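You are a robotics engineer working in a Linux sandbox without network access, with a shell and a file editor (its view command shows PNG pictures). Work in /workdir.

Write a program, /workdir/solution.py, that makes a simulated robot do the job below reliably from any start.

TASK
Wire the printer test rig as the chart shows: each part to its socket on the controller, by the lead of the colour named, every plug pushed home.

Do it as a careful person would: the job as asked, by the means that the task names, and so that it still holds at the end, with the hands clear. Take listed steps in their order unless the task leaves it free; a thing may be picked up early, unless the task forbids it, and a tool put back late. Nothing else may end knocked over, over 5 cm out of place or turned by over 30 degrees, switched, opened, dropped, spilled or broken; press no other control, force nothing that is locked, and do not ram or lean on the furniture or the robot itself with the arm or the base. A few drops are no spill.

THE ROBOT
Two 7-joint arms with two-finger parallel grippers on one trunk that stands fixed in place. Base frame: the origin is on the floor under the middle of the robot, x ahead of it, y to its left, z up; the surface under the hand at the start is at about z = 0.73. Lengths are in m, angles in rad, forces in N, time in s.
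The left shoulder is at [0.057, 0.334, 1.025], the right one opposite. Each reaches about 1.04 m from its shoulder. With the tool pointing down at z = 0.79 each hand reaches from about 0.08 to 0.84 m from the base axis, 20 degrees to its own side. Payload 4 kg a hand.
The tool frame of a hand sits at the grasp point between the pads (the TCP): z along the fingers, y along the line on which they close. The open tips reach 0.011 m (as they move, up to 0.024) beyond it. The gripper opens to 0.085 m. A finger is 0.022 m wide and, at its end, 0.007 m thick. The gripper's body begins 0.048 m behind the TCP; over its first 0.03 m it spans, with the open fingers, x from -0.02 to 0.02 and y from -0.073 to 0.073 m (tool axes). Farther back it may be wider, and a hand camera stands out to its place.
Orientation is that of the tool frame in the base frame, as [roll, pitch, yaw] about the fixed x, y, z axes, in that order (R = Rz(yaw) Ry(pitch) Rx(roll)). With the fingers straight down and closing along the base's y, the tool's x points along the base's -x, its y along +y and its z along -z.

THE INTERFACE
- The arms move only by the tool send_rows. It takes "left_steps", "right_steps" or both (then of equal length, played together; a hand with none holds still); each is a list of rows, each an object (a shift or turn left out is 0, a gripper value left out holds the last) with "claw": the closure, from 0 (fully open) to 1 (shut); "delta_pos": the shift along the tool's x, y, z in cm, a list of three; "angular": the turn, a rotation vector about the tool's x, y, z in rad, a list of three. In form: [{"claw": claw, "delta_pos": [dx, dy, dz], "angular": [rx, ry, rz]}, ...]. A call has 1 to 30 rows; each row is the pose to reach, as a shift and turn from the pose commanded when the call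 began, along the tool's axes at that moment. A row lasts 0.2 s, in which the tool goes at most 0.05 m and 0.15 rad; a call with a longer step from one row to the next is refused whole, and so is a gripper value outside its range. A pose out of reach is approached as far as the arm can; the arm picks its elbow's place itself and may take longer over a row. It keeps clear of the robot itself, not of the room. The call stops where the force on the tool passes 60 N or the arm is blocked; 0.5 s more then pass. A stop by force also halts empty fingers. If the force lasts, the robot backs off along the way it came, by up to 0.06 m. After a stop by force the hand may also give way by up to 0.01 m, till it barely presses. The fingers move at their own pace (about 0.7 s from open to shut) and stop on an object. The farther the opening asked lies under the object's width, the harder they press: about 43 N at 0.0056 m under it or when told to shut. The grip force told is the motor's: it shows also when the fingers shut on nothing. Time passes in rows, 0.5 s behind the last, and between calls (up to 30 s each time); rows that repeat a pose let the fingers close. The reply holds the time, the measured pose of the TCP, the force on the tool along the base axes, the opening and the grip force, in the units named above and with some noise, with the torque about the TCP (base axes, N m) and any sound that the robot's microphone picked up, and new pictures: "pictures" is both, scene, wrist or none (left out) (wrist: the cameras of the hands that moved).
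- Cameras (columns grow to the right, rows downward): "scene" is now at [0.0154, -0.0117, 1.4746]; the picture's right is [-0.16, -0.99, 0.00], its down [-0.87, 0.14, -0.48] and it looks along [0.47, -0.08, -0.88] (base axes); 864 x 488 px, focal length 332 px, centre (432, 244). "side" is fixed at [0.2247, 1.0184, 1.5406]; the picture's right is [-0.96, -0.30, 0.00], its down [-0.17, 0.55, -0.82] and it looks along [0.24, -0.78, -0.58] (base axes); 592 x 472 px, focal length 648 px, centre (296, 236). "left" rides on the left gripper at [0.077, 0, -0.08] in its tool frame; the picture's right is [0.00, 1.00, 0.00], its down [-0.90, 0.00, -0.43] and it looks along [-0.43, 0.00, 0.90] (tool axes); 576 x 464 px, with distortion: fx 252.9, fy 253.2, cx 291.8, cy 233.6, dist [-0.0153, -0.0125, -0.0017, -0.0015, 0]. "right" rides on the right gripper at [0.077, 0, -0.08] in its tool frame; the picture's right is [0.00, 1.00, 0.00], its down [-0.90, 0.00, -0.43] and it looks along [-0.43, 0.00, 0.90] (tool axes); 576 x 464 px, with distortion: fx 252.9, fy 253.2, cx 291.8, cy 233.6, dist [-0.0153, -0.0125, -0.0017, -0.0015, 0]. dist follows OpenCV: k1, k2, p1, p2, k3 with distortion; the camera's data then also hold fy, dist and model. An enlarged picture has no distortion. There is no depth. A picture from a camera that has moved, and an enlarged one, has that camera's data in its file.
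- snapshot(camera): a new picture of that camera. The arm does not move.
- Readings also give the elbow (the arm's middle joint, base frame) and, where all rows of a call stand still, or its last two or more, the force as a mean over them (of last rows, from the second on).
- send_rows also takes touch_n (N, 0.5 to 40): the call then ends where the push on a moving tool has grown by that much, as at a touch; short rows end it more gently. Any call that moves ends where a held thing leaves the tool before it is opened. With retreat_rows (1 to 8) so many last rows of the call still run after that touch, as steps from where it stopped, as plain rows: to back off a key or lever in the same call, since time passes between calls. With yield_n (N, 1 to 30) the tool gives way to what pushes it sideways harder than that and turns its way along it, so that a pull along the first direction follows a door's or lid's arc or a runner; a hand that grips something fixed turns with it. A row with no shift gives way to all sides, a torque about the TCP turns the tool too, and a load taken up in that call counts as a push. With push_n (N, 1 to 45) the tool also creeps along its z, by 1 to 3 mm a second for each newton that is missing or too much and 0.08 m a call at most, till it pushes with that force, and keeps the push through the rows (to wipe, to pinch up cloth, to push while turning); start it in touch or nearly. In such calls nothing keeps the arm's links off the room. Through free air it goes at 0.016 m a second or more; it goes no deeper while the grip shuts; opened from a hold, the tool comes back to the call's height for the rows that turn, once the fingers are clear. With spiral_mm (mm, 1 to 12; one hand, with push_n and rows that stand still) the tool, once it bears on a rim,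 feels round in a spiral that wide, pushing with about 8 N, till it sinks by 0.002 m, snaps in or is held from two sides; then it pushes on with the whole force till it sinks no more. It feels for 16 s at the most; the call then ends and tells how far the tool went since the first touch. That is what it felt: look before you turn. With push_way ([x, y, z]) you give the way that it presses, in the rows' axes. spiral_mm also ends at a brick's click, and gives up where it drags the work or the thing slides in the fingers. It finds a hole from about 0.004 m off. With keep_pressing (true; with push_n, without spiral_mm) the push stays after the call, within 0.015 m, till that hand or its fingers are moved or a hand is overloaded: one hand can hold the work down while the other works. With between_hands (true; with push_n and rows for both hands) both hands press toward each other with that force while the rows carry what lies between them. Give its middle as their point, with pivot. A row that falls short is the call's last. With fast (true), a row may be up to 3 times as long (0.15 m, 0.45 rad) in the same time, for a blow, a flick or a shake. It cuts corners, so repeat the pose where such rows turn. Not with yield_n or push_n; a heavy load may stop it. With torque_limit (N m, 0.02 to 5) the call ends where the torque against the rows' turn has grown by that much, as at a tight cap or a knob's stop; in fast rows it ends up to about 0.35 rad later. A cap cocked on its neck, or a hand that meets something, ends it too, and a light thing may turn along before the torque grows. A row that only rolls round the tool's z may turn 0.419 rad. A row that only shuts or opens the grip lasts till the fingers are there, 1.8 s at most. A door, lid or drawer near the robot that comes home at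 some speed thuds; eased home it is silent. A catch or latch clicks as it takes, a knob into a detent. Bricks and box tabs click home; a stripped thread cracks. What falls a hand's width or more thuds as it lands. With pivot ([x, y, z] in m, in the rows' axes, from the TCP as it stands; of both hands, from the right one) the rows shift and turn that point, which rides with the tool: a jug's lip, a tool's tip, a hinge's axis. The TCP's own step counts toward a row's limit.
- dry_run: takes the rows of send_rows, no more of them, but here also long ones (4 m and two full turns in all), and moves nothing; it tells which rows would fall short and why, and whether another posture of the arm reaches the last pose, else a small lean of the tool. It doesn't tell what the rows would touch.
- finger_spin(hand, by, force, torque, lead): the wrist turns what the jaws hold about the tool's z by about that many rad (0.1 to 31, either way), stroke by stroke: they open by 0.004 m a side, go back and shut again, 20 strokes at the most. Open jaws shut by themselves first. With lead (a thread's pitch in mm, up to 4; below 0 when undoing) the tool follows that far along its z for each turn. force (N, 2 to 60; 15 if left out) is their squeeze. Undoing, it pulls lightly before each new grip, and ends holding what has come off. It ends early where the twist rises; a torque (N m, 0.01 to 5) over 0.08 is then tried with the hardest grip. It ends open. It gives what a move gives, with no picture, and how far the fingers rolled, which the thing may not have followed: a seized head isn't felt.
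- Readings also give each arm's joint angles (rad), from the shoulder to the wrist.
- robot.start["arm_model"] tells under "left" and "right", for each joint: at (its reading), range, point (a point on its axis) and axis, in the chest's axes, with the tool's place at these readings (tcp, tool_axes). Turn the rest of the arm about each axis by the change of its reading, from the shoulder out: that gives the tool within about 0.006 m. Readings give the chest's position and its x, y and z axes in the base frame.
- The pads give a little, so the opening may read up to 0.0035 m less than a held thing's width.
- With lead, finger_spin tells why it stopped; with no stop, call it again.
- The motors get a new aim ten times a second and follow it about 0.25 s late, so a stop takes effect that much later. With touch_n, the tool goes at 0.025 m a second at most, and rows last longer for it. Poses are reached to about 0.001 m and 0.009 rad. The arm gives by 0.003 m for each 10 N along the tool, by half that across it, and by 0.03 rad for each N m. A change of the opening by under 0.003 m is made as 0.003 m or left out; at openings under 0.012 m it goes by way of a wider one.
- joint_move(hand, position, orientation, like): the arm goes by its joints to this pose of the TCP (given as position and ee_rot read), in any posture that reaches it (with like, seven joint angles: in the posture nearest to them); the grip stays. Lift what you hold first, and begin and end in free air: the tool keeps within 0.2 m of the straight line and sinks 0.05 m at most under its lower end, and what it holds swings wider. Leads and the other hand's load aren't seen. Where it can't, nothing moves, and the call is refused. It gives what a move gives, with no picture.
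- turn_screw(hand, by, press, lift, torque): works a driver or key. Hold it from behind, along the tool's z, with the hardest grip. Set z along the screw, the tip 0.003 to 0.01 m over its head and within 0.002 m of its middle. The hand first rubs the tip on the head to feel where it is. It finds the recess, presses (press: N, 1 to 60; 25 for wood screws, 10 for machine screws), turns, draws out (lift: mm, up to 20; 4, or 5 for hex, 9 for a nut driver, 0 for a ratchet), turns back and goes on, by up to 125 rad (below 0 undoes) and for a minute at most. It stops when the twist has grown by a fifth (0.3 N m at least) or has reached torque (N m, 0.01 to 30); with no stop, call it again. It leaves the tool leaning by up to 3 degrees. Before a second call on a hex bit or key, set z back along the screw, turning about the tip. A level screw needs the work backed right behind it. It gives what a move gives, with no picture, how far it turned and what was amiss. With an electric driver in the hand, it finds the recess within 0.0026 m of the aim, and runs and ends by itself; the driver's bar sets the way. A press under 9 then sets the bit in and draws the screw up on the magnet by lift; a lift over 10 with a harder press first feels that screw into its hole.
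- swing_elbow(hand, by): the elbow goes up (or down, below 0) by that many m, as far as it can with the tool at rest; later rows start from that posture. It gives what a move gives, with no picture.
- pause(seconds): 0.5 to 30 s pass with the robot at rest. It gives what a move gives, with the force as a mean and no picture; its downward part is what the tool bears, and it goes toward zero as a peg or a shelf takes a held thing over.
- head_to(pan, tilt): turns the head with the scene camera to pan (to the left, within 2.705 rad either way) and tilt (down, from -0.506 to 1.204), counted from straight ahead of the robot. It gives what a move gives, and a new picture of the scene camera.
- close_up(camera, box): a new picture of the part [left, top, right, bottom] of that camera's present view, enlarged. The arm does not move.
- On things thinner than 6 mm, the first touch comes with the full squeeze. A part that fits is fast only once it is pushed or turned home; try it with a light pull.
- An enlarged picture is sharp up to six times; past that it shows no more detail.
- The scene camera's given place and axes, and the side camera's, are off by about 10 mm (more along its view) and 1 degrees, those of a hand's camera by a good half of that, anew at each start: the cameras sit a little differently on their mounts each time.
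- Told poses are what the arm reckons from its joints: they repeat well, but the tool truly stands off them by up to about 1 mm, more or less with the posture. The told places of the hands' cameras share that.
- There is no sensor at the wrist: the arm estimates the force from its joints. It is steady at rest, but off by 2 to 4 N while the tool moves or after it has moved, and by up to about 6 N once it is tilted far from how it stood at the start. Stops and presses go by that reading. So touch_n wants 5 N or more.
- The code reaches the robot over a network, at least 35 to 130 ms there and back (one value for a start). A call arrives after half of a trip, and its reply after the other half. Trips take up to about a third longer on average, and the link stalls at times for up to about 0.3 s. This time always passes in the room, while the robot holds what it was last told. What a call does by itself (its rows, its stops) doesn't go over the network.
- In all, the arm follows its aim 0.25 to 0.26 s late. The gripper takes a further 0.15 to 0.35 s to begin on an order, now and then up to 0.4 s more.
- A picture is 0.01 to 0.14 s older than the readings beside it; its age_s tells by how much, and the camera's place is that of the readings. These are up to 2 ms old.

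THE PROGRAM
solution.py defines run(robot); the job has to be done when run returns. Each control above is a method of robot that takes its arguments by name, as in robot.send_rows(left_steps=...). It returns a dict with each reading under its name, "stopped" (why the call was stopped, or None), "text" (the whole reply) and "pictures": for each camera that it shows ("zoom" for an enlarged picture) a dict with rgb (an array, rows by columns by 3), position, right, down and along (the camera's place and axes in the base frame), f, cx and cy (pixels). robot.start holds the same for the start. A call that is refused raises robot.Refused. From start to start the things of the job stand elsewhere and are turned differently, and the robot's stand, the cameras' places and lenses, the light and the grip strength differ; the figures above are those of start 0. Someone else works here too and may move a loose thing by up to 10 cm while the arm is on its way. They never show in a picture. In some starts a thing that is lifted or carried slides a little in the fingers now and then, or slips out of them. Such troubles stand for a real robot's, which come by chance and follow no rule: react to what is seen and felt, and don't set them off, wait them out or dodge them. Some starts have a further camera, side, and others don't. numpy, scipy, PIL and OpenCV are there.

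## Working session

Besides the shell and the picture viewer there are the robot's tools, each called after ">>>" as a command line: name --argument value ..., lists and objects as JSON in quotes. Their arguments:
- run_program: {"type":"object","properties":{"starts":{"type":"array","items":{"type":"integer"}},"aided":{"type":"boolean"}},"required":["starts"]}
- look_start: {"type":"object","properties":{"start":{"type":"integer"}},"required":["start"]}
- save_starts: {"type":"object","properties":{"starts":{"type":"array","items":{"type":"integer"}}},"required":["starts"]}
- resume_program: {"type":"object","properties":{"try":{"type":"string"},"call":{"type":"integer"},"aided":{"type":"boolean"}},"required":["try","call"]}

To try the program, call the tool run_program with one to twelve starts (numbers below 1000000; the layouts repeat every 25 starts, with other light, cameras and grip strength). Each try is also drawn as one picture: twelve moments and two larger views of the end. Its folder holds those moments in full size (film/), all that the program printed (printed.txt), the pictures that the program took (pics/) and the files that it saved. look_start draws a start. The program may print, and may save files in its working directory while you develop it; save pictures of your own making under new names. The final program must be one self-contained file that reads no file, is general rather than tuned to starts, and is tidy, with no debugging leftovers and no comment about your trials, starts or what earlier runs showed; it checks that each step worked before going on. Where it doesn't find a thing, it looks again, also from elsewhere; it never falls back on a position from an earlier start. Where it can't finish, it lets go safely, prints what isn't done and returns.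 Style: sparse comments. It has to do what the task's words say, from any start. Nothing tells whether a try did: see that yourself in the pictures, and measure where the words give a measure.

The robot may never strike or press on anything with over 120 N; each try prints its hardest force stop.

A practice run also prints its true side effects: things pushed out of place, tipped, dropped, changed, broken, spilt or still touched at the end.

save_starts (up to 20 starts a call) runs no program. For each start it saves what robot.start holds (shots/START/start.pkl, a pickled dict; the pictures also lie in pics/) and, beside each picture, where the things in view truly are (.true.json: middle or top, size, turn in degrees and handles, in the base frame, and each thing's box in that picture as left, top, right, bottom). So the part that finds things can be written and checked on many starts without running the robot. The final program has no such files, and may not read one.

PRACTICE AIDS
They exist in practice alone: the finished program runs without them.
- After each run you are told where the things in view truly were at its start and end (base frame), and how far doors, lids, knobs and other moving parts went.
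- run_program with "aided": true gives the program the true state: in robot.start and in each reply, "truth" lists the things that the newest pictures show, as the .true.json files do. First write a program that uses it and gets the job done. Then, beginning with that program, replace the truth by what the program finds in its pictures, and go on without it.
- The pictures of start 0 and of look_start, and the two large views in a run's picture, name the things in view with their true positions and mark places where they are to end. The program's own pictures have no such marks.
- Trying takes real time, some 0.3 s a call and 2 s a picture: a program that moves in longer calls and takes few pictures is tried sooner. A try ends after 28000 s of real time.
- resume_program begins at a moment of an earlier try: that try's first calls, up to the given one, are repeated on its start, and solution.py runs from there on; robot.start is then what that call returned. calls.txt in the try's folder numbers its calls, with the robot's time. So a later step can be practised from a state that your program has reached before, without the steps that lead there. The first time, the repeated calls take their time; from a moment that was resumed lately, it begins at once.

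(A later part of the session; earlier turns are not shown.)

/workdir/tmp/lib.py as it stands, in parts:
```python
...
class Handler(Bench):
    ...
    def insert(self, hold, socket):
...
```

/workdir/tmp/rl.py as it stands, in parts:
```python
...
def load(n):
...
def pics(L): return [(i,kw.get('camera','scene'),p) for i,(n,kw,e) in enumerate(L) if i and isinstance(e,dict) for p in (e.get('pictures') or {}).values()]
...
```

```bash
cd /workdir && cat src/p6_hand.py src/p7_plan.py
```

```text
# ---------------------------------------------------------------- handling plugs

Grip = namedtuple('Grip', 'arm heading lean reversed')
Hold = namedtuple('Hold', 'grip plug table offset')

CARRY_HEIGHT = 0.062
STAND_OFF = 0.04
LOW_TIPS, HIGH_TIPS = 0.002, 0.0055
INSERT_LEANS = (0.0, 0.1, 0.2, 0.3, 0.4, 0.5)
OTHER_LEANS = (0.0, 0.15, -0.15, 0.3, -0.3, -0.45, 0.45)


def grasp_offset(lean, tips=LOW_TIPS):
    """From the middle of a plug lying flat to the TCP, in axes along the hand's heading."""
    height = tips + 0.0244 * np.cos(lean) + 0.011 * abs(np.sin(lean))
    return np.array([-(height - 0.009) * np.tan(lean) - 0.002, 0, height - HALF_BODY[2]])


def raised(pose, by):
    return pose._replace(position=pose.position + by * UP)


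def withdrawn(pose, by):
    return pose._replace(position=pose.position - by * hand_axes(*pose[1:])[:, 2])


class Handler(Bench):
    """Moves one plug at a time, to a free spot or into its socket. Points and plugs are in the rig frame."""

    def hand_at(self, grip, point, offset, turn=0.0):
        """The hand's pose for a plug at `point`, turned by `turn` since it was gripped."""
        heading = grip.heading + turn
        return Pose(self.rig.world(point) + turned(heading) @ offset, heading, grip.lean)

    def turn_to_rig(self, grip):
        return wrap(self.rig.heading - grip.heading + np.pi * grip.reversed)

    def choose_grip(self, plug, goal, inserting):
        """The most upright grip with which one arm can take the plug and bring it to the goal, facing the rig."""
        options = []
        twists = (0, 0.2, -0.2, 0.38, -0.38) + (() if inserting else (np.pi,))
        for arm, lean, twist in itertools.product(self.arms, INSERT_LEANS if inserting else OTHER_LEANS, twists):
            heading = arm.unwound(Pose(self.rig.world(plug.position), self.rig.heading + plug.heading + twist, lean)).heading
            grip, offset = Grip(arm, heading, lean, twist > 1), grasp_offset(lean)
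            take = self.hand_at(grip, plug.position, offset)
            put = self.hand_at(grip, goal + [0.01 * inserting, 0, 0], offset, self.turn_to_rig(grip))
            over = self.hand_at(grip, [min(goal[0], -STAND_OFF), goal[1], CARRY_HEIGHT], offset, self.turn_to_rig(grip))
            path = self.route(arm, withdrawn(take, 0.085)) + [take, raised(take, 0.055), over, put]
            stretch = max(np.linalg.norm(arm.wrist(p)) for p in path)
            cramp = max(abs(p.heading - arm.middle_heading(p)) for p in (take, put))
            if stretch < WRIST_REACH and cramp < np.pi:
                effort = abs(lean) + 1.5 * min(abs(twist), 0.6) + 6 * max(stretch - 0.68, 0) + max(cramp - 2.6, 0)
                options.append((effort + 0.1 * stretch, grip, path))
        options.sort(key=lambda option: option[0])
        return next((grip for _, grip, path in options[:8] if grip.arm.reaches(path)), None)

    def sight(self, grip, plug, partner):
        """Hovers over the plug and makes sure that it still lies where it was seen."""
        arm = grip.arm
        hover = withdrawn(self.hand_at(grip, plug.position, grasp_offset(grip.lean)), 0.085)
        arm.go(*self.route(arm, hover), opening=0.085)
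        view, near = self.map_around(arm, plug.position, 0.11)
        found = near.plugs[plug.colour]
        same = [p for p in found if np.linalg.norm(p.position - plug.position) < 0.02 and abs(wrap(p.heading - plug.heading)) < 0.6]
        if not same:
            raise Trouble(f'the {plug.colour} plug is not where it was seen')
        if partner is not None and near.shows(partner) and all(np.linalg.norm(p.position - partner.position) > 0.03 for p in found):
            raise Trouble(f'the {plug.colour} lead has moved')
        table = near.table[tuple(near.index(same[0].position).astype(int))]
        return fit_plug(view, self.rig, table, same[0]), table, near

    def view_plug(self, arm, point):
        return arm.look(self.rig.world(point + box_corners((-0.032, 0.032), (-0.03, 0.03), [0])))

    def pick(self, grip, plug, partner):
        arm = grip.arm
        twist = wrap(grip.heading - self.rig.heading - plug.heading)
        plug, table, near = self.sight(grip, plug, partner)
        grip = grip._replace(heading=grip.heading + wrap(self.rig.heading + plug.heading + twist - grip.heading))
        arm.go(raised(self.hand_at(grip, plug.position, grasp_offset(grip.lean)), 0.04))
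        plug = fit_plug(self.view_plug(arm, plug.position), self.rig, table, plug)
        to_plugs, to_cables = near.room_beside(plug)
        print(f'  pick {plug.colour} {plug.position[:2].round(4)} h {plug.heading:.2f} side {plug.on_side} score {plug.score:.2f} room {to_plugs.round(3)} {to_cables.round(3)} {arm.side} lean {grip.lean} twist {twist:.2f}')
        if plug.score < 0.5:
            raise Trouble(f'the {plug.colour} plug was not made out')
        width = 0.018 * abs(np.cos(twist)) + 0.026 * abs(np.sin(twist))
        opening = np.clip(2 * (min(to_plugs.min(), to_cables.min()) - 0.0095), width + 0.007, width + 0.013)
        tips = HIGH_TIPS if to_cables.min() < opening / 2 + 0.008 else LOW_TIPS
        grip = grip._replace(heading=grip.heading + wrap(self.rig.heading + plug.heading + twist - grip.heading))
        take = self.hand_at(grip, plug.position, grasp_offset(grip.lean, tips))
        arm.go(raised(take, 0.022), opening=opening)
        arm.grip(opening)
        if arm.move(take, touch_n=6) and arm.position[2] > take.position[2] + 0.003:
            arm.move(raised(take, 0.04))
            raise Trouble(f'the fingers met something beside the {plug.colour} plug')
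        arm.grip(0.0)
        gripped = plug._replace(heading=wrap(arm.heading - self.rig.heading + np.pi * grip.reversed))
        gripped = fit_plug(self.view_plug(arm, plug.position), self.rig, table, gripped, may_roll=False)
        offset = (arm.position - self.rig.world(gripped.position)) @ turned(arm.heading)
        print(f'  grip open {arm.opening} tips {tips} err {((arm.position - take.position) * 1000).round(1)} F {arm.force} offset {((offset - grasp_offset(grip.lean, tips)) * 1000).round(1)} score {gripped.score:.2f} dh {wrap(gripped.heading + self.rig.heading - arm.heading):.3f}')
        if not 0.011 < arm.opening < 0.0205 or gripped.score < 0.4:
            self.let_go(arm)
            raise Trouble(f'the {plug.colour} plug was not gripped')
        return Hold(grip, gripped, table, offset)

    def let_go(self, arm):
        arm.grip(0.028)
        arm.move(raised(arm.pose, 0.05))

    def holding(self, hold, point):
        return self.hand_at(hold.grip, point, hold.offset, self.turn_to_rig(hold.grip))

    def carry(self, hold, point):
        arm = hold.grip.arm
        start = raised(arm.pose, CARRY_HEIGHT - HALF_BODY[2])
        reason = arm.move(start, step=0.02) or arm.move(self.holding(hold, [*point[:2], CARRY_HEIGHT]), touch_n=10)
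        print('  carried', reason, arm.force, arm.opening)
        if arm.opening < 0.011:
            raise Trouble(f'the {hold.plug.colour} plug slipped out of the fingers')
        if reason:
            self.put_back(hold)
            raise Trouble(f'the {hold.plug.colour} lead was held up on the way')

    def put_back(self, hold):
        arm = hold.grip.arm
        taken = self.hand_at(hold.grip, hold.plug.position, hold.offset)
        arm.move(raised(taken, CARRY_HEIGHT - HALF_BODY[2]), step=0.02)
        self.set_down(arm, taken)

    def set_down(self, arm, pose):
        arm.move(raised(pose, 0.015), step=0.02)
        arm.move(raised(pose, 0.0007), touch_n=5)
        self.let_go(arm)

    def lay(self, hold, spot):
        self.carry(hold, spot)
        self.set_down(hold.grip.arm, self.holding(hold, [*spot[:2], hold.plug.position[2]]))

    def line_up(self, hold, socket):
        """Holds the plug before its socket and measures both in one picture. Returns the hole and the hold as seen."""
        arm, stand = hold.grip.arm, np.array([-STAND_OFF, socket.y, socket.z])
        arm.go(self.holding(hold, stand), step=0.015)
        view = self.view_plug(arm, stand + [0.01, 0, 0])
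        hole = np.array([0, socket.y, socket.z])
        seen = find_socket(view, self.rig, socket, 0.006)
        if seen is not None:
            hole = self.rig.local(view.cast(view.project(self.rig.world(seen)), TABLE + socket.z))
        middle = arm.position - turned(arm.heading) @ hold.offset
        mask = lead_mask(view, hold.table, middle, plug_axes(arm.heading), hold.plug.colour)
        if mask is not None:
            place = lambda x: [p @ plug_axes(arm.heading + x[4], False, x[3]).T + middle + turned(arm.heading) @ x[:3] for p in (BODY, BOOT)]
            x, share = fit_outline([(view, mask)], place, np.zeros(5), [0.004, 0.002, 0.0002, 0.01, 0.03], [0.006, 0.004, 0.003, 0.002, 0.002])
            print(f'  line up {socket.name} seen {seen is not None} hole {((hole - [0, socket.y, socket.z]) * 1000).round(1)} slid {(x * 1000).round(1)} share {share:.2f}')
        return hole, hold

    def press(self, arm, socket, gap):
        """Pushes straight ahead in short steps. Returns whether the plug snapped in, and how deep it went."""
        forward, length = direction(self.rig.heading), 0.01 if socket.round else 0.013
        start, rest, depth, load, sent, log = arm.position, arm.force, -gap, 0.0, 0.0, []
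        snapped = False
        while not snapped and sent < 0.05 and load < 45 and (depth > 0.004 or load < 14):
            step = 0.004 if load < 4 and 0.003 < depth < length - 0.006 else 0.002
            snapped = 'snap' in arm.shift(forward * step, still=2)['text']
            sent += step
            depth, load = (arm.position - start) @ forward - gap, (rest - arm.force) @ forward
            log.append(f'{depth * 1000:.1f}/{load:.0f}')
        print('  press', socket.name, snapped, ' '.join(log), ((arm.force - rest) @ self.rig.axes).round(0))
        arm.shift(-forward * max(sent - gap - depth - 0.001, 0), still=1)
        return snapped, depth

    def insert(self, hold, socket):
        arm = hold.grip.arm
        self.carry(hold, [-STAND_OFF, socket.y])
        hole, hold = self.line_up(hold, socket)
        gap = 0.002
        before = hole - [HALF_BODY[0] + (0.01 if socket.round else 0.013) + gap, 0, 0]
        for dy, dz in ((0, 0), (0, 2.5), (0, -2.5), (2.5, 0), (-2.5, 0), (0, 5), (0, -5)):
            pose = self.holding(hold, before + [0, dy / 1000, dz / 1000])
            arm.go(pose, step=0.01)
            arm.go(pose)
            snapped, depth = self.press(arm, socket, gap)
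            if snapped or depth > 0.006:
                self.seated.add(socket)
                self.let_go(arm)
                return
            arm.shift(-direction(self.rig.heading) * 0.006)
        arm.move(self.holding(hold, [-STAND_OFF, socket.y, CARRY_HEIGHT]), step=0.02)
        self.put_back(hold)
        raise Trouble(f'the {hold.plug.colour} plug did not go into the {socket.name} socket')


# ---------------------------------------------------------------- the job

CABLE = 0.31
SPAN = 0.25
SPOTS = grid(np.arange(-0.24, -0.069, 0.01), np.arange(-0.44, 0.441, 0.01), [HALF_BODY[2]])


def boot(position, heading=0.0):
    return (position - 0.021 * direction(heading))[..., :2]


def under_arc(colour, points):
    """How deep points lie inside the bow that this lead will make when it is plugged in; 0 outside."""
    left, right = (s.y for s in WIRING[colour])
    half, sag = (left - right) / 2, 0.48 * np.sqrt(CABLE ** 2 - (left - right) ** 2)
    across = np.abs(points[..., 1] - (left + right) / 2) / (half + 0.035)
    back = np.maximum(-points[..., 0] - 0.034, 0) / (sag + 0.035)
    return np.maximum(1 - (across ** 3 + back ** 3) ** (1 / 3), 0)


class Job(Handler):
    def __init__(self, robot):
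        super().__init__(robot)
        self.map, self.ends, self.current = None, {}, None

    def loose_ends(self, colour):
        """The lead's loose plugs by the socket that each is to go to."""
        free = [s for s in WIRING[colour] if s not in self.seated]
        plugs = self.map.plugs[colour][:len(free)]
        if len(plugs) == 2:
            left = np.cross(UP, sum(direction(p.heading) for p in plugs) + direction(0))
            plugs.sort(key=lambda p: -p.position @ left)
        return dict(zip(free, plugs)) if len(plugs) == len(free) else None

    def partner(self, colour, socket):
        other = next(s for s in WIRING[colour] if s != socket)
        return self.ends[colour].get(other) or Plug(colour, seat(other), 0.0, False, 1.0), other in self.seated

    def move(self, colour, socket, goal, inserting):
        plug = self.ends[colour][socket]
        grip = self.choose_grip(plug, goal, inserting)
        if grip is None:
            return False
        print(f'{colour} plug for {socket.name}: from {plug.position[:2].round(3)} to {goal[:2].round(3)} {"insert" if inserting else "lay"} call {self.robot.n}')
        partner, fixed = self.partner(colour, socket)
        hold = self.pick(grip, plug, None if fixed else partner)
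        if inserting:
            self.insert(hold, socket)
        else:
            self.lay(hold, goal)
        return True

    def allowed(self, colour, socket, points):
        """Where this plug may go without tautening its cable or crossing its partner."""
        partner, fixed = self.partner(colour, socket)
        side = 1 if socket == WIRING[colour][0] else -1
        apart = np.linalg.norm(boot(points) - boot(partner.position, partner.heading), axis=-1)
        return (apart < SPAN) & (side * (points[..., 1] - partner.position[1]) > (-0.04 if fixed else 0.03))

    def crowding(self, colour, socket):
        """A cost for each spot, for what lies on or near it."""
        table, own = self.map, self.ends[colour][socket]
        cables = np.any([m for c, m in table.leads.items() if c != colour], 0) | ~table.seen
        plugs = sum((table.cover(p, (BODY, TIP, BOOT)) for ps in table.plugs.values() for p in ps if p is not own), 0 * table.seen) > 0
        at, cost = tuple(np.moveaxis(np.round(table.index(SPOTS)).astype(int), -1, 0)), 0
        for cells, back, ahead, side, price in ((cables, 24, 28, 26, 1), (cables, 32, 36, 36, 0.02), (plugs, 45, 36, 34, 1), (plugs, 90, 45, 48, 0.04)):
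            hit = cv2.dilate(cells.astype(np.uint8), np.ones((back + ahead + 1, 2 * side + 1)), anchor=(side, back))
            cost = cost + price * hit[at]
        return cost

    def walk(self, colour, cost_of, extra=None):
        """Lays one plug of the lead where `cost_of(socket, points)` falls the most. Returns whether it did."""
        options = []
        for socket, plug in self.ends[colour].items():
            now = cost_of(socket, plug.position) + (extra or {}).get(socket, 0)
            cost = cost_of(socket, SPOTS) + self.crowding(colour, socket) + 0.1 * np.linalg.norm(SPOTS - plug.position, axis=-1)
            cost[~self.allowed(colour, socket, SPOTS)] = np.inf
            for _ in range(8):
                spot = SPOTS.reshape(-1, 3)[cost.argmin()]
                options.append((cost.min() - now, socket, spot))
                cost[np.linalg.norm(SPOTS - spot, axis=-1) < 0.035] = np.inf
        options.sort(key=lambda option: option[0])
        return any(self.move(colour, socket, spot, False) for change, socket, spot in options if change < -0.01)

    def way_left(self, socket, points):
        """How far a plug at these points is from being ready for its socket."""
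        handy = np.zeros(np.shape(points)[:-1], bool)
        for arm, lean in itertools.product(self.arms, INSERT_LEANS[:4]):
            reach = lambda p: np.linalg.norm(arm.wrist(Pose(self.rig.world(p) + 0.07 * UP, self.rig.heading, lean)), axis=-1)
            handy |= np.maximum(reach(points), reach(seat(socket))) < WRIST_REACH - 0.005
        return np.abs(points[..., 1] - socket.y) + 0.25 * np.abs(points[..., 0] + 0.09) + 0.06 * ~handy

    def in_the_way(self, colour):
        return [c for c, ends in self.ends.items() if c != colour for p in (ends or {}).values() if under_arc(colour, p.position) > 0.05]

    def trappers(self, colour):
        return [c for c, ends in self.ends.items() if c != colour and ends and self.map.traps(c, colour)]

    def choose_lead(self):
        def effort(colour):
            travel = np.mean([abs(p.position[1] - s.y) for s, p in self.ends[colour].items()])
            blockers = self.in_the_way(colour)
            covered = 3 * len(self.trappers(colour)) + sum(1.5 * len(self.trappers(c)) for c in set(blockers))
            return len(blockers) + travel / 0.15 + covered + 10 * len(self.ends[colour])

        if not self.ends.get(self.current):
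            self.current = min((c for c, ends in self.ends.items() if ends), key=effort)
        return self.current

    def free_lead(self, colour):
        """Moves aside a lead that lies on this one."""
        ys = self.map.cells[self.map.leads[colour]][:, 1]
        for upper in self.trappers(colour):
            side = np.sign(self.map.cells[self.map.leads[upper]][:, 1].mean() - ys.mean())
            if self.walk(upper, lambda s, p: 3 * np.maximum(np.max(side * ys) + 0.05 - side * p[..., 1], 0)):
                return True
        return False

    def make_room(self, colour):
        """Moves a plug away from where this lead will lie."""
        for other in dict.fromkeys(self.in_the_way(colour)):
            waiting = [c for c, ends in self.ends.items() if ends and c not in (colour, other)]

            def cost(socket, points):
                inside = under_arc(colour, points)
                later = np.max([under_arc(c, points) for c in waiting + [colour]], 0)
                return 0.3 * (inside > 0) + 0.3 * inside + 0.05 * later + 0.08 * np.abs(points[..., 1] - socket.y)

            if self.free_lead(other) or self.walk(other, cost):
                return True
        return False

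    def advance(self, colour):
        hindered = {}
        for socket, plug in sorted(self.ends[colour].items(), key=lambda end: abs(end[1].position[1] - end[0].y)):
            if self.partner(colour, socket)[1] or self.allowed(colour, socket, seat(socket)):
                if self.move(colour, socket, seat(socket), True):
                    return True
                hindered[socket] = 0.15
        return self.walk(colour, self.way_left, hindered)

    def step(self):
        self.map = self.overview()
        self.ends = {colour: self.loose_ends(colour) for colour in WIRING}
        print('ends', {c: [(*p.position[:2].round(3).tolist(), round(float(p.heading), 1)) for p in e.values()] if e is not None else None for c, e in self.ends.items() if e != {}})
        colour = self.choose_lead()
        if not (self.free_lead(colour) or self.make_room(colour) or self.advance(colour)):
            raise Trouble(f'no move was found for the {colour} lead')

    def wire(self):
        for arm in self.arms:
            arm.take_home_posture()
        self.find_rig()
        self.survey()
        troubles = 0
        for _ in range(50):
            if len(self.seated) == len(SOCKETS) or troubles > 5:
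                break
            try:
                self.step()
            except Trouble as trouble:
                troubles += 1
                print('TROUBLE', trouble, 'call', self.robot.n)
        self.overview()
        print('seated', len(self.seated), 'troubles', troubles, 'moves', _)


def run(robot):
    Job(robot).wire()
```

```bash
cd /workdir && cat src/p2_fit.py src/p3_rig.py src/dev.py tmp/rl.py tmp/build.sh
```

```text
# ---------------------------------------------------------------- outlines

def box_corners(xs, ys, zs):
    return np.array(list(itertools.product(xs, ys, zs)), float)


def outline(view, parts, count=90):
    """Samples along the silhouette of convex parts: point indices, blend between them, and outward normals."""
    flat = [view.project(p) for p in parts]
    hulls = [cv2.convexHull(f.astype(np.float32), returnPoints=False)[:, 0] for f in flat]
    total = sum(cv2.arcLength(f[h].astype(np.float32), True) for f, h in zip(flat, hulls))
    out, offset = [], 0
    for n, (f, hull) in enumerate(zip(flat, hulls)):
        edges = np.roll(f[hull], -1, 0) - f[hull]
        lengths = np.linalg.norm(edges, axis=1)
        ends = np.cumsum(lengths)
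        at = np.arange(0, ends[-1], total / count)
        k = np.searchsorted(ends, at, side='right')
        blend = 1 - (ends[k] - at) / lengths[k]
        points = f[hull][k] + blend[:, None] * edges[k]
        normals = edges[k][:, ::-1] * [1, -1] / lengths[k, None]
        normals *= np.sign(np.sum(normals * (points - f.mean(0)), 1))[:, None]
        free = np.ones(len(at), bool)
        for m, (g, other) in enumerate(zip(flat, hulls)):
            if m != n:
                shape = g[other].astype(np.float32)
                free &= [cv2.pointPolygonTest(shape, tuple(p), True) < -total / count / 2 for p in points.tolist()]
        out.append((offset + hull[k][free], offset + np.roll(hull, -1)[k][free], blend[free, None], normals[free]))
        offset += len(f)
    return [np.concatenate(column) for column in zip(*out)]


def fit_outline(sights, place, start, spread, searches, skip=None):
    """Fits place(x), a list of convex point clouds, to the edges of soft masks in (view, mask) pairs.

    Edges that face the picture direction `skip` are left out. Returns x and the share of the outline found.
    """
    start, spread = np.asarray(start, float), np.asarray(spread, float)
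    x, share = start.copy(), 0.0
    for search in searches:
        parts = place(x)
        clouds = [np.vstack(parts)] + [np.vstack(place(x + d)) for d in np.diag(spread * 1e-3)]
        rows, gaps, weights = [], [], []
        for view, mask in sights:
            samples = outline(view, parts)
            a, b, blend, normals = samples if skip is None else [c[samples[3] @ skip < 0.7] for c in samples]
            uv = [view.project(c[a] * (1 - blend) + c[b] * blend) for c in clouds]
            scale = view.f / ((clouds[0].mean(0) - view.position) @ view.axes[:, 2])
            offsets = np.linspace(-1, 1, 41) * max(search * scale, 4)
            line = (uv[0][:, None] + offsets[:, None] * normals[:, None]).astype(np.float32)
            profile = cv2.remap(mask, line[..., 0], line[..., 1], cv2.INTER_LINEAR, borderMode=cv2.BORDER_REPLICATE) - 0.5
            falls = (profile[:, :-1] > 0) & (profile[:, 1:] <= 0)
            cross = offsets[:-1] + (offsets[1] - offsets[0]) * profile[:, :-1] / np.maximum(profile[:, :-1] - profile[:, 1:], 1e-6)
            nearest = np.argmin(np.where(falls, np.abs(cross), np.inf), 1)
            gap = cross[np.arange(len(a)), nearest] / scale
            found = falls.any(1)
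            rows.append(np.column_stack([np.sum((w - uv[0]) * normals, 1) for w in uv[1:]]) * 1e3 / scale)
            gaps.append(np.where(found, gap, 0))
            weights.append(found / (1 + (gap / (0.4 * search)) ** 2))
        rows, gaps, weights = np.vstack(rows), np.concatenate(gaps), np.concatenate(weights)
        share = float(np.mean(weights))
        scaled = rows.T * weights / search ** 2
        x += spread * np.linalg.solve(scaled @ rows + np.eye(len(x)), scaled @ gaps - (x - start) / spread)
    return x, share


# ---------------------------------------------------------------- the rig
# Rig frame: x into the sockets from the plane of their faces, y to the left of that, z up from the table.

Socket = namedtuple('Socket', 'name y z round')

WIRING = {
    'blue': (Socket('fan', 0.315, 0.028, True), Socket('controller FAN', 0.1, 0.032, True)),
    'red': (Socket('X motor', 0.245, 0.032, False), Socket('controller X', 0.02, 0.032, False)),
    'green': (Socket('Y motor', 0.175, 0.032, False), Socket('controller Y', 0.06, 0.032, False)),
    'yellow': (Socket('controller Z', -0.06, 0.032, False), Socket('Z motor', -0.175, 0.032, False)),
    'purple': (Socket('controller FEED', -0.02, 0.032, False), Socket('feed motor', -0.245, 0.032, False)),
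    'orange': (Socket('controller HEAT', -0.1, 0.032, True), Socket('heater', -0.315, 0.028, True)),
}
SOCKETS = [s for pair in WIRING.values() for s in pair]
CONTROLLER = box_corners((0, 0.077), (-0.126, 0.126), (0.012, 0.062))
HEATER_SOCK = np.array([0.02, -0.315, 0.093])


class Rig:
    def __init__(self, x, y, heading, z=TABLE):
        self.origin, self.heading, self.axes = np.array([x, y, z]), heading, turned(heading)

    def world(self, points):
        return np.asarray(points) @ self.axes.T + self.origin

    def local(self, points):
        return (np.asarray(points) - self.origin) @ self.axes


def grid(xs, ys, zs):
    return np.stack(np.meshgrid(xs, ys, zs, indexing='ij'), -1).squeeze()


def balanced(view):
    """The picture with the colour cast of its commonest near-grey, the table, taken out."""
    image = cv2.GaussianBlur(view.rgb.astype(np.float32), (0, 0), 0.8)
    pixels = image[::6, ::6].reshape(-1, 3) + 1
    pixels = pixels[pixels[:, 1] > 0.4 * np.percentile(pixels[:, 1], 90)]
    tints, cast = np.log(pixels / pixels[:, 1:2]), np.zeros(3)
    for width in (0.25, 0.15, 0.1, 0.07):
        cast = np.average(tints, 0, np.exp(-np.sum((tints - cast) ** 2, 1) / (2 * width ** 2)) + 1e-12)
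    return image / np.exp(cast).astype(np.float32)


def teal_mask(view):
    r, g, b = balanced(view).transpose(2, 0, 1)
    return np.clip((np.minimum(g, b) - r - 1.5 * np.maximum(b - 1.25 * g, 0)) / (g + 25) / 0.34, 0, 1)


def fit_controller(view, rig, height_spread):
    place = lambda x: [Rig(*x).world(CONTROLLER)]
    x, share = fit_outline([(view, teal_mask(view))], place, [*rig.origin[:2], rig.heading, TABLE],
                           [0.05, 0.05, 0.2, height_spread], [0.02, 0.015, 0.01, 0.006, 0.004], skip=(0, 1))
    return Rig(*x), share


def spot_rig(view):
    """The rig as the scene camera shows it: the teal controller, with the heater's red sock at its right."""
    cell = 0.002
    plane = grid(np.arange(0.2, 1.05, cell), np.arange(-0.7, 0.7, cell), [TABLE + 0.062])
    teal = (view.sample(plane, teal_mask(view)) > 0.5).astype(np.uint8)
    teal = cv2.morphologyEx(teal, cv2.MORPH_CLOSE, np.ones((5, 5)))
    teal = cv2.morphologyEx(teal, cv2.MORPH_OPEN, np.ones((15, 15)))
    r, g, b = balanced(view).transpose(2, 0, 1)
    red = (r > 1.4 * np.maximum(g, b) + 10).astype(np.float32)
    best, best_score = None, 0.6
    for contour in cv2.findContours(teal, cv2.RETR_EXTERNAL, cv2.CHAIN_APPROX_SIMPLE)[0]:
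        corners = cv2.boxPoints(cv2.minAreaRect(contour))[:, ::-1] * cell + plane[0, 0, :2]
        short, long = sorted((corners[1] - corners[0], corners[2] - corners[1]), key=np.linalg.norm)
        if not 0.21 < np.linalg.norm(long) < 0.32:
            continue
        away = short / np.linalg.norm(short) * np.sign(short @ (corners.mean(0) - view.position[:2]))
        top = corners.mean(0) + away * (np.linalg.norm(short) - 0.077) / 2
        for inward in (away, -away):
            rig = Rig(*(top - inward * 0.0385), np.arctan2(inward[1], inward[0]))
            rig, share = fit_controller(view, rig, 0.001)
            around = np.arange(-0.02, 0.02, cell)
            sock = view.sample(rig.world(HEATER_SOCK + grid(around, around, [0])), red).mean()
            if share + min(3 * sock, 0.6) > best_score:
                best, best_score = rig, share + min(3 * sock, 0.6)
    return best


def socket_scores(view, rig, socket, reach, cell=0.00025):
    """How much the face looks like this socket, at offsets (y, z) up to `reach` from where it should be."""
    y, z = np.meshgrid(*(np.arange(-round(h / cell), round(h / cell) + 1) * cell for h in (0.0095, 0.0075)), indexing='ij')
    if socket.round:
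        from_hole = np.hypot(y, z) - 0.003
    else:
        from_hole = np.maximum(np.abs(y) - 0.00625, np.abs(z) - 0.0045)
    around = 0.45 if abs(socket.y) < 0.126 else 0.1 if socket.round else 1.1
    template = np.interp(from_hole, np.array([-0.3, 0.3, 0.6, 1.2]) * 1e-3, [0, 1, 1, around]).astype(np.float32)
    extra = round(reach / cell)
    ys, zs = (np.arange(-(n // 2) - extra, n // 2 + extra + 1) * cell for n in template.shape)
    points = rig.world(grid([0], socket.y + ys, socket.z + zs))
    patch = view.sample(points)[..., 1].astype(np.float32)
    scores = cv2.matchTemplate(patch, template, cv2.TM_CCOEFF_NORMED)
    outside = cv2.matchTemplate((~view.covers(points)).astype(np.float32), np.ones_like(template), cv2.TM_CCORR)
    return np.where(outside < 0.5, np.nan_to_num(scores), 0).astype(np.float32)


def find_socket(view, rig, socket, reach):
    """The point of the face plane, in the rig frame, at which the socket is seen; None if it is not."""
    scores = socket_scores(view, rig, socket, reach)
    peak = np.array(np.unravel_index(scores.argmax(), scores.shape))
    if scores.max() < 0.6 or peak.min() == 0 or peak.max() == len(scores) - 1:
        return None
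    top = np.maximum(scores - scores.max() + 0.05, 0)
    offset = (np.array(ndimage.center_of_mass(top)) / (len(scores) - 1) * 2 - 1) * reach
    return np.array([0, socket.y + offset[0], socket.z + offset[1]])


def snap_to_sockets(view, rig):
    """The rig shifted so that its row of sockets best matches the picture."""
    reach, cell = 0.06, 0.0005
    steps = np.arange(-0.036, 0.0361, 0.001)
    shifts, eye, total = grid(steps, steps, [0]), rig.local(view.position), 0
    for socket in SOCKETS:
        scores = cv2.dilate(np.maximum(socket_scores(view, rig, socket, reach, cell), 0) ** 2, np.ones((11, 11)))
        rays = shifts + [0, socket.y, socket.z] - eye
        at = ((eye - rays * eye[0] / rays[..., :1])[..., 1:] - [socket.y, socket.z] + reach) / cell
        total = total + ndimage.map_coordinates(cv2.GaussianBlur(scores, (0, 0), 3), np.moveaxis(at, -1, 0), order=1)
    return Rig(*rig.world(shifts.reshape(-1, 3)[total.argmax()])[:2], rig.heading)


def adjust(rig, arms, views):
    """Fits the rig's place and the mounts of the hand cameras to the sockets seen in (arm, view) pairs."""
    seen = []
    for arm, view in views:
        found = [(s, find_socket(view, rig, s, 0.008)) for s in SOCKETS]
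        seen.append([([0, s.y, s.z], view.project(rig.world(p))) for s, p in found if p is not None])

    def misfit(x):
        mounts = dict(zip(arms, x[3:].reshape(-1, 6)))
        out = [x[3:] / np.tile([0.01] * 3 + [0.005] * 3, len(arms)) * 0.5, (x[:3] - start[:3]) / [0.05, 0.05, 0.1]]
        for (arm, view), pairs in zip(views, seen):
            view.remount(mounts[arm])
            for point, pixel in pairs:
                point = Rig(*x[:3]).world(point)
                out.append((view.project(point) - pixel) / view.f * np.linalg.norm(point - view.position) / 0.0005)
        return np.concatenate(out)

    start = np.concatenate([rig.origin[:2], [rig.heading], *(arm.mount for arm in arms)])
    x = least_squares(misfit, start, loss='soft_l1', x_scale=0.01).x
    gaps = np.linalg.norm(misfit(x)[len(x):].reshape(-1, 2), axis=1) * 0.0005
    for arm, mount in zip(arms, x[3:].reshape(-1, 6)):
        arm.mount = mount
    return Rig(*x[:3]), gaps


# ---- development harness
import pickle as _pk, traceback as _tb
class _Proxy:
    def __init__(s, r):
        s._r = r; s.start = r.start; s.Refused = r.Refused; s.n = 0
        s._f = open('log.pkl', 'wb'); s._put('start', {}, r.start)
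    def _put(s, name, kw, d):
        e = dict(d) if isinstance(d, dict) else d
        if isinstance(e, dict) and e.get('pictures'):
            e['pictures'] = {k: {a: b for a, b in v.items() if a != 'rgb'} for k, v in e['pictures'].items()}
        _pk.dump((name, kw, e), s._f); s._f.flush()
    def __getattr__(s, name):
        def call(**kw):
            s.n += 1
            try:
                d = getattr(s._r, name)(**kw)
            except s.Refused as x:
                s._put(name, kw, 'REFUSED ' + str(x)); print('#', s.n, name, 'REFUSED', x); raise
            s._put(name, kw, d)
            if name not in ('close_up', 'dry_run'):
                t = [l for l in d['text'].split('\n') if not l.startswith(('left_', 'right_', 'chest', 'head', 'time_s', 'left joints', 'right joints'))]
                if t: print('   #', s.n, name, ' | '.join(t)[:300])
            return d
        return call
_run = run
def run(robot):
    global PROXY
    PROXY = _Proxy(robot)
    import sys
    out = sys.stdout; sys.stdout = open('out.txt', 'w', buffering=1)
    try:
        _run(PROXY)
    except Exception:
        print(_tb.format_exc())
    finally:
        sys.stdout.close(); sys.stdout = out
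    print(open('out.txt').read().strip().split('\n')[-1][:200])
import pickle,glob,cv2,numpy as np,os
def rundir(n):
    a,b=str(n).split('_'); return f'/workdir/runs/{int(a):03d}_start{b}'
class Lazy(dict):
    def get(s,k,d=None): return s[k] if k=='rgb' or k in s else d
    def __missing__(s,k):
        if k=='rgb': return np.ascontiguousarray(cv2.imread(s['file'])[...,::-1])
        raise KeyError(k)
def load(n):
    d=rundir(n); out=[]; f=open(d+'/log.pkl','rb')
    while True:
        try: out.append(pickle.load(f))
        except EOFError: break
    files=sorted(glob.glob(d+'/pics/*.png'),key=lambda x:(int(os.path.basename(x).split('_')[0]),x))
    by={}
    for x in files: by.setdefault(os.path.basename(x).split('_',1)[1][:-4],[]).append(x)
    for i,(name,kw,e) in enumerate(out):
        if isinstance(e,dict) and e.get('pictures'):
            for k in e['pictures']:
                e['pictures'][k]=Lazy(e['pictures'][k],file=by[k].pop(0) if by.get(k) else None)
    return out
def pics(L): return [(i,kw.get('camera','scene'),p) for i,(n,kw,e) in enumerate(L) if i and isinstance(e,dict) for p in (e.get('pictures') or {}).values()]
def sheet(ims,out='/workdir/tmp/a.png',ncol=3,w=576,names=None):
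    o=[]
    for k,im in enumerate(ims):
        if im.ndim==2: im=np.dstack([im]*3)
        if im.dtype!=np.uint8: im=np.clip(im*255,0,255).astype(np.uint8)
        h=int(im.shape[0]*w/im.shape[1]); im=cv2.resize(np.ascontiguousarray(im[...,::-1]),(w,h),interpolation=cv2.INTER_AREA if w<im.shape[1] else cv2.INTER_LINEAR)
        if names: cv2.putText(im,str(names[k]),(4,14),0,0.5,(0,0,255),1)
        o.append(im)
    H=max(i.shape[0] for i in o)
    o=[np.pad(i,((0,H-i.shape[0]),(0,0),(0,0))) for i in o]
    while len(o)%ncol: o.append(np.zeros_like(o[0]))
    cv2.imwrite(out,np.vstack([np.hstack(o[i:i+ncol]) for i in range(0,len(o),ncol)]))
class Done(BaseException): pass
class Replay:
    class Refused(Exception): pass
    def __init__(s,n): s.L=load(n); s.start=s.L[0][2]; s.n=0
    def __getattr__(s,name):
        def call(**kw):
            s.n+=1
            if s.n>=len(s.L) or s.L[s.n][0]!=name: raise Done(f'{s.n} {name}')
            e=s.L[s.n][2]
            if isinstance(e,str): raise s.Refused(e)
            return e
        return call
if __name__=='__main__':
    import sys
    L=load(sys.argv[1]); P={i:p for i,c,p in pics(L)}
    if len(sys.argv)==2: print([(i,c) for i,c,p in pics(L)])
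    else:
        idx=[]
        for a in sys.argv[4:]:
            if '-' in a: lo,hi=map(int,a.split('-')); idx+=[i for i in P if lo<=i<=hi]
            else: idx.append(int(a))
        sheet([P[i]['rgb'] for i in idx],ncol=int(sys.argv[2]),w=int(sys.argv[3]),names=idx)
#!/bin/bash
# build.sh extra... : library parts + extra + harness -> solution.py ; library alone -> tmp/lib.py
cd /workdir; cat src/p[0-9]*.py > tmp/lib.py; cat tmp/lib.py "$@" src/dev.py > solution.py
```

```bash
cd /workdir && cut -c1-200 runs/012_start0/out.txt | grep -E 'plug for|TROUBLE' ; python3 tmp/rl.py 12_0 | tail -42 | cut -c1-100
```

```text
orange plug for heater: from [-0.156  0.165] to [-0.23  0.01] lay call 42
red plug for controller X: from [-0.125  0.033] to [-0.013  0.02 ] insert call 61
red plug for X motor: from [-0.094  0.114] to [-0.013  0.245] insert call 96
green plug for controller Y: from [-0.158  0.292] to [-0.08  0.13] lay call 129
green plug for Y motor: from [-0.179  0.351] to [-0.013  0.175] insert call 148
green plug for controller Y: from [-0.077  0.126] to [-0.013  0.06 ] insert call 178
blue plug for controller FAN: from [-0.063 -0.112] to [-0.2  -0.07] lay call 212
blue plug for fan: from [-0.066 -0.039] to [-0.23  0.09] lay call 231
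purple plug for feed motor: from [-0.097 -0.252] to [-0.013 -0.245] insert call 250
purple plug for controller FEED: from [-0.085 -0.177] to [-0.013 -0.02 ] insert call 281
blue plug for controller FAN: from [-0.181 -0.07 ] to [-0.2  -0.06] lay call 313
yellow plug for controller Z: from [-0.073 -0.293] to [-0.07 -0.12] lay call 332
yellow plug for Z motor: from [-0.089 -0.331] to [-0.013 -0.175] insert call 351
yellow plug for controller Z: from [-0.068 -0.119] to [-0.013 -0.06 ] insert call 384
blue plug for fan: from [-0.222  0.091] to [-0.12 -0.02] lay call 416
orange plug for controller HEAT: from [-0.152  0.127] to [-0.21  0.08] lay call 435
TROUBLE the orange lead was held up on the way call 451
orange plug for controller HEAT: from [-0.151  0.123] to [-0.21  0.08] lay call 455
TROUBLE the orange lead was held up on the way call 471
orange plug for controller HEAT: from [-0.15   0.121] to [-0.21  0.08] lay call 475
TROUBLE the orange lead was held up on the way call 491
orange plug for controller HEAT: from [-0.148  0.119] to [-0.21  0.08] lay call 495
TROUBLE the orange lead was held up on the way call 511
orange plug for controller HEAT: from [-0.147  0.117] to [-0.21  0.08] lay call 515
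TROUBLE the orange lead was held up on the way call 531
orange plug for controller HEAT: from [-0.146  0.117] to [-0.21  0.08] lay call 535
TROUBLE the orange lead was held up on the way call 551
[(5, 'scene'), (6, 'scene'), (7, 'scene'), (10, 'left'), (13, 'left'), (16, 'left'), (19, 'left'), (
```

```bash
cd /workdir && python3 -c "
import sys; sys.path.insert(0,'tmp')
from rl import *
L=load('12_0'); P=[(i,c) for i,c,p in pics(L)]
print([i for i,c in P if c=='scene'])
print([(i,c) for i,c in P if 425<i<455])
"; python3 tmp/rl.py 12_0 2 640 38 39 58 59 126 127 432 433 | head
```

```text
[5, 6, 7, 40, 41, 59, 60, 94, 95, 127, 128, 146, 147, 176, 177, 210, 211, 229, 230, 248, 249, 279, 280, 311, 312, 330, 331, 349, 350, 382, 383, 414, 415, 433, 434, 453, 454, 473, 474, 493, 494, 513, 514, 533, 534, 553, 554]
[(433, 'scene'), (434, 'scene'), (437, 'left'), (439, 'left'), (444, 'left'), (453, 'scene'), (454, 'scene')]Traceback (most recent call last):
  File "/workdir/tmp/rl.py", line 56, in <module>
    sheet([P[i]['rgb'] for i in idx],ncol=int(sys.argv[2]),w=int(sys.argv[3]),names=idx)
           ~^^^
KeyError: 39
```

```bash
cd /workdir && python3 tmp/rl.py 12_0 3 600 41 60 95 128 147 177 211 434 437 439 444 554
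```

```text
(no output)
```

View /workdir/tmp/a.png

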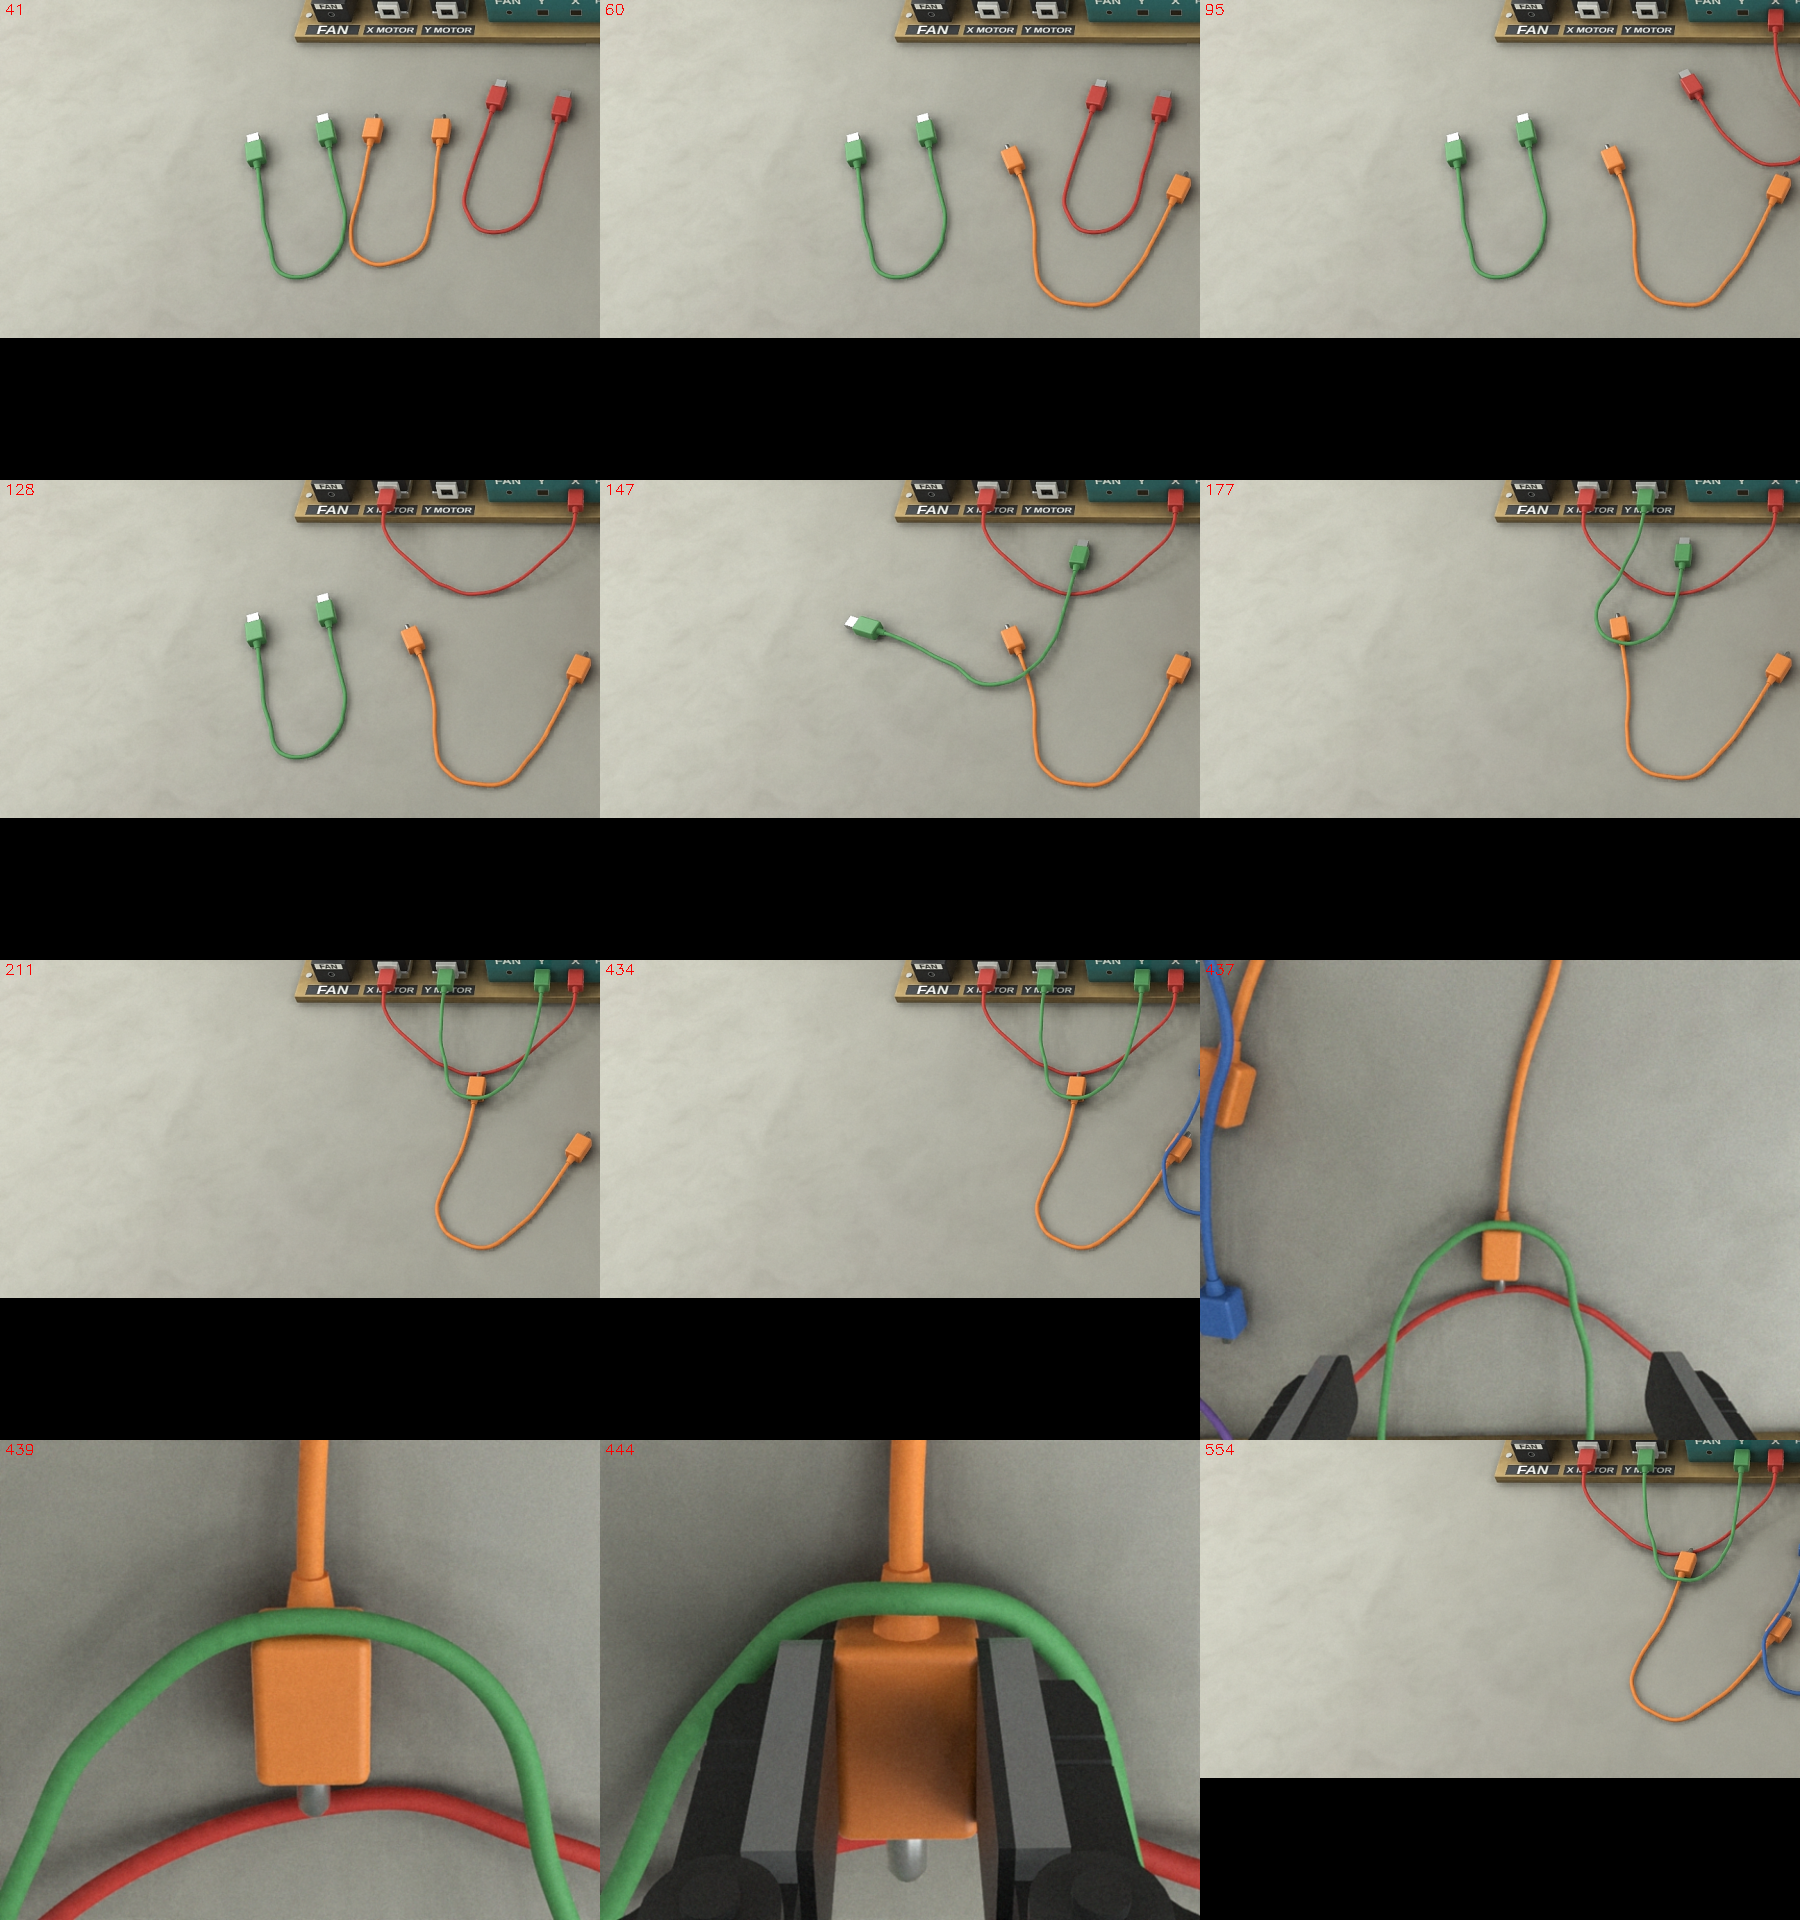

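```bash
cd /workdir && cut -c1-260 runs/012_start0/out.txt | grep -E 'press|line up|carried' | head -34; grep -E '^   # (4[45][0-9]) ' runs/012_start0/out.txt | cut -c1-300
```

```text
  carried None [ 0.9 -0.8 -0.5] 0.018
  carried None [ 0.6 -1.4 -1.4] 0.018
  line up controller X seen True hole [ 0.5 -0.1  0. ] slid [ 0.1 -0.3  0.  -0.4 -4.1] share 0.81
  press controller X True -0.8/0 1.4/-1 3.0/1 4.5/7 5.2/9 7.3/8 7.8/12 8.8/16 8.9/20 9.9/21 10.0/25 10.2/29 13.8/24 [-24.   8.   8.]
  carried None [ 0.4 -2.  -0.6] 0.018
  line up X motor seen True hole [-0.   0.1  0. ] slid [ 0.3  0.6  0.  -0.1 -5.2] share 0.82
  press X motor True 0.1/2 2.1/4 3.1/6 3.7/8 4.6/10 6.9/7 7.4/10 8.5/15 9.1/18 9.2/21 13.5/17 [-17.   1.   5.]
  carried None [-1.2  0.   0.3] 0.018
  carried None [-0.4 -2.2 -0.5] 0.018
  line up Y motor seen True hole [ 0. -0.  0.] slid [ 0.9  0.2  0.   0.  -2.9] share 0.86
  press Y motor True -0.3/0 1.5/1 2.2/3 3.3/5 5.7/3 7.4/11 8.0/13 12.4/9 [-9.  1.  2.]
  carried None [-0.4 -0.4 -1.1] 0.018
  line up controller Y seen True hole [0.9 0.1 0. ] slid [ 0.5  0.  -0.  -0.  -3.9] share 0.85
  press controller Y True -0.6/-1 1.2/1 1.8/2 3.1/7 3.6/9 6.1/7 6.5/10 7.2/13 7.6/16 8.3/19 8.4/22 12.5/18 [-18.   3.   5.]
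  carried None [-0.1  0.7 -0.9] 0.018
  carried None [ 0.6  2.5 -2.4] 0.018
  carried None [-0.7  1.4 -1.5] 0.018
  line up feed motor seen True hole [ 0.  -0.1  0. ] slid [ 0.1  0.3 -0.  -0.1 -3.7] share 0.86
  press feed motor True 0.2/-1 1.9/-1 3.2/1 7.0/3 7.5/5 8.3/8 8.9/10 9.6/13 13.6/10 [-10.  -2.   4.]
  carried None [ 1.   0.6 -1.1] 0.018
  line up controller FEED seen True hole [-0.1 -0.1  0. ] slid [ 0.1  0.   0.  -0.4 -2.6] share 0.80
  press controller FEED True 1.2/-0 2.5/1 3.2/3 4.8/8 7.2/7 7.3/10 8.0/13 8.8/17 8.9/20 12.8/20 [-20.  -6.   7.]
  carried None [ 0.3  2.9 -1.8] 0.018
  carried None [ 0.7  0.9 -2.4] 0.018
  carried None [-0.2  1.  -0.8] 0.018
  line up Z motor seen True hole [-0.1 -0.2  0. ] slid [-0.4  0.   0.  -0.3 -1.7] share 0.77
  press Z motor True -0.2/-0 1.9/0 3.1/2 5.5/7 8.1/7 8.4/10 8.7/13 9.2/16 10.4/19 10.5/22 14.2/18 [-18.  -2.   5.]
  carried None [-0.9  0.6 -1. ] 0.018
  line up controller Z seen True hole [-0.1 -0.   0. ] slid [ 0.7  0.1  0.  -0.3  0.8] share 0.76
  press controller Z True 0.2/1 1.9/2 2.7/4 3.7/6 6.0/6 6.6/9 7.7/12 8.2/14 10.8/15 12.5/14 [-14.  -4.   4.]
  carried None [ 0.1 -0.4  0. ] 0.018
  carried stopped in row 1 (left hand): the force on the tool changed by as much as was asked; the commanded pose now lies on the row's line, as far along as the tool got [ 5.  -2.5 -0.3] 0.018
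  carried stopped in row 1 (left hand): the force on the tool changed by as much as was asked; the commanded pose now lies on the row's line, as far along as the tool got [ 4.7 -1.  -1.5] 0.018
  carried stopped in row 1 (left hand): the force on the tool changed by as much as was asked; the commanded pose now lies on the row's line, as far along as the tool got [ 4.3 -1.1 -2. ] 0.018
   # 446 send_rows stopped in row 1 (left hand): the force on the tool changed by as much as was asked; the commanded pose now lies on the row's line, as far along as the tool got
```

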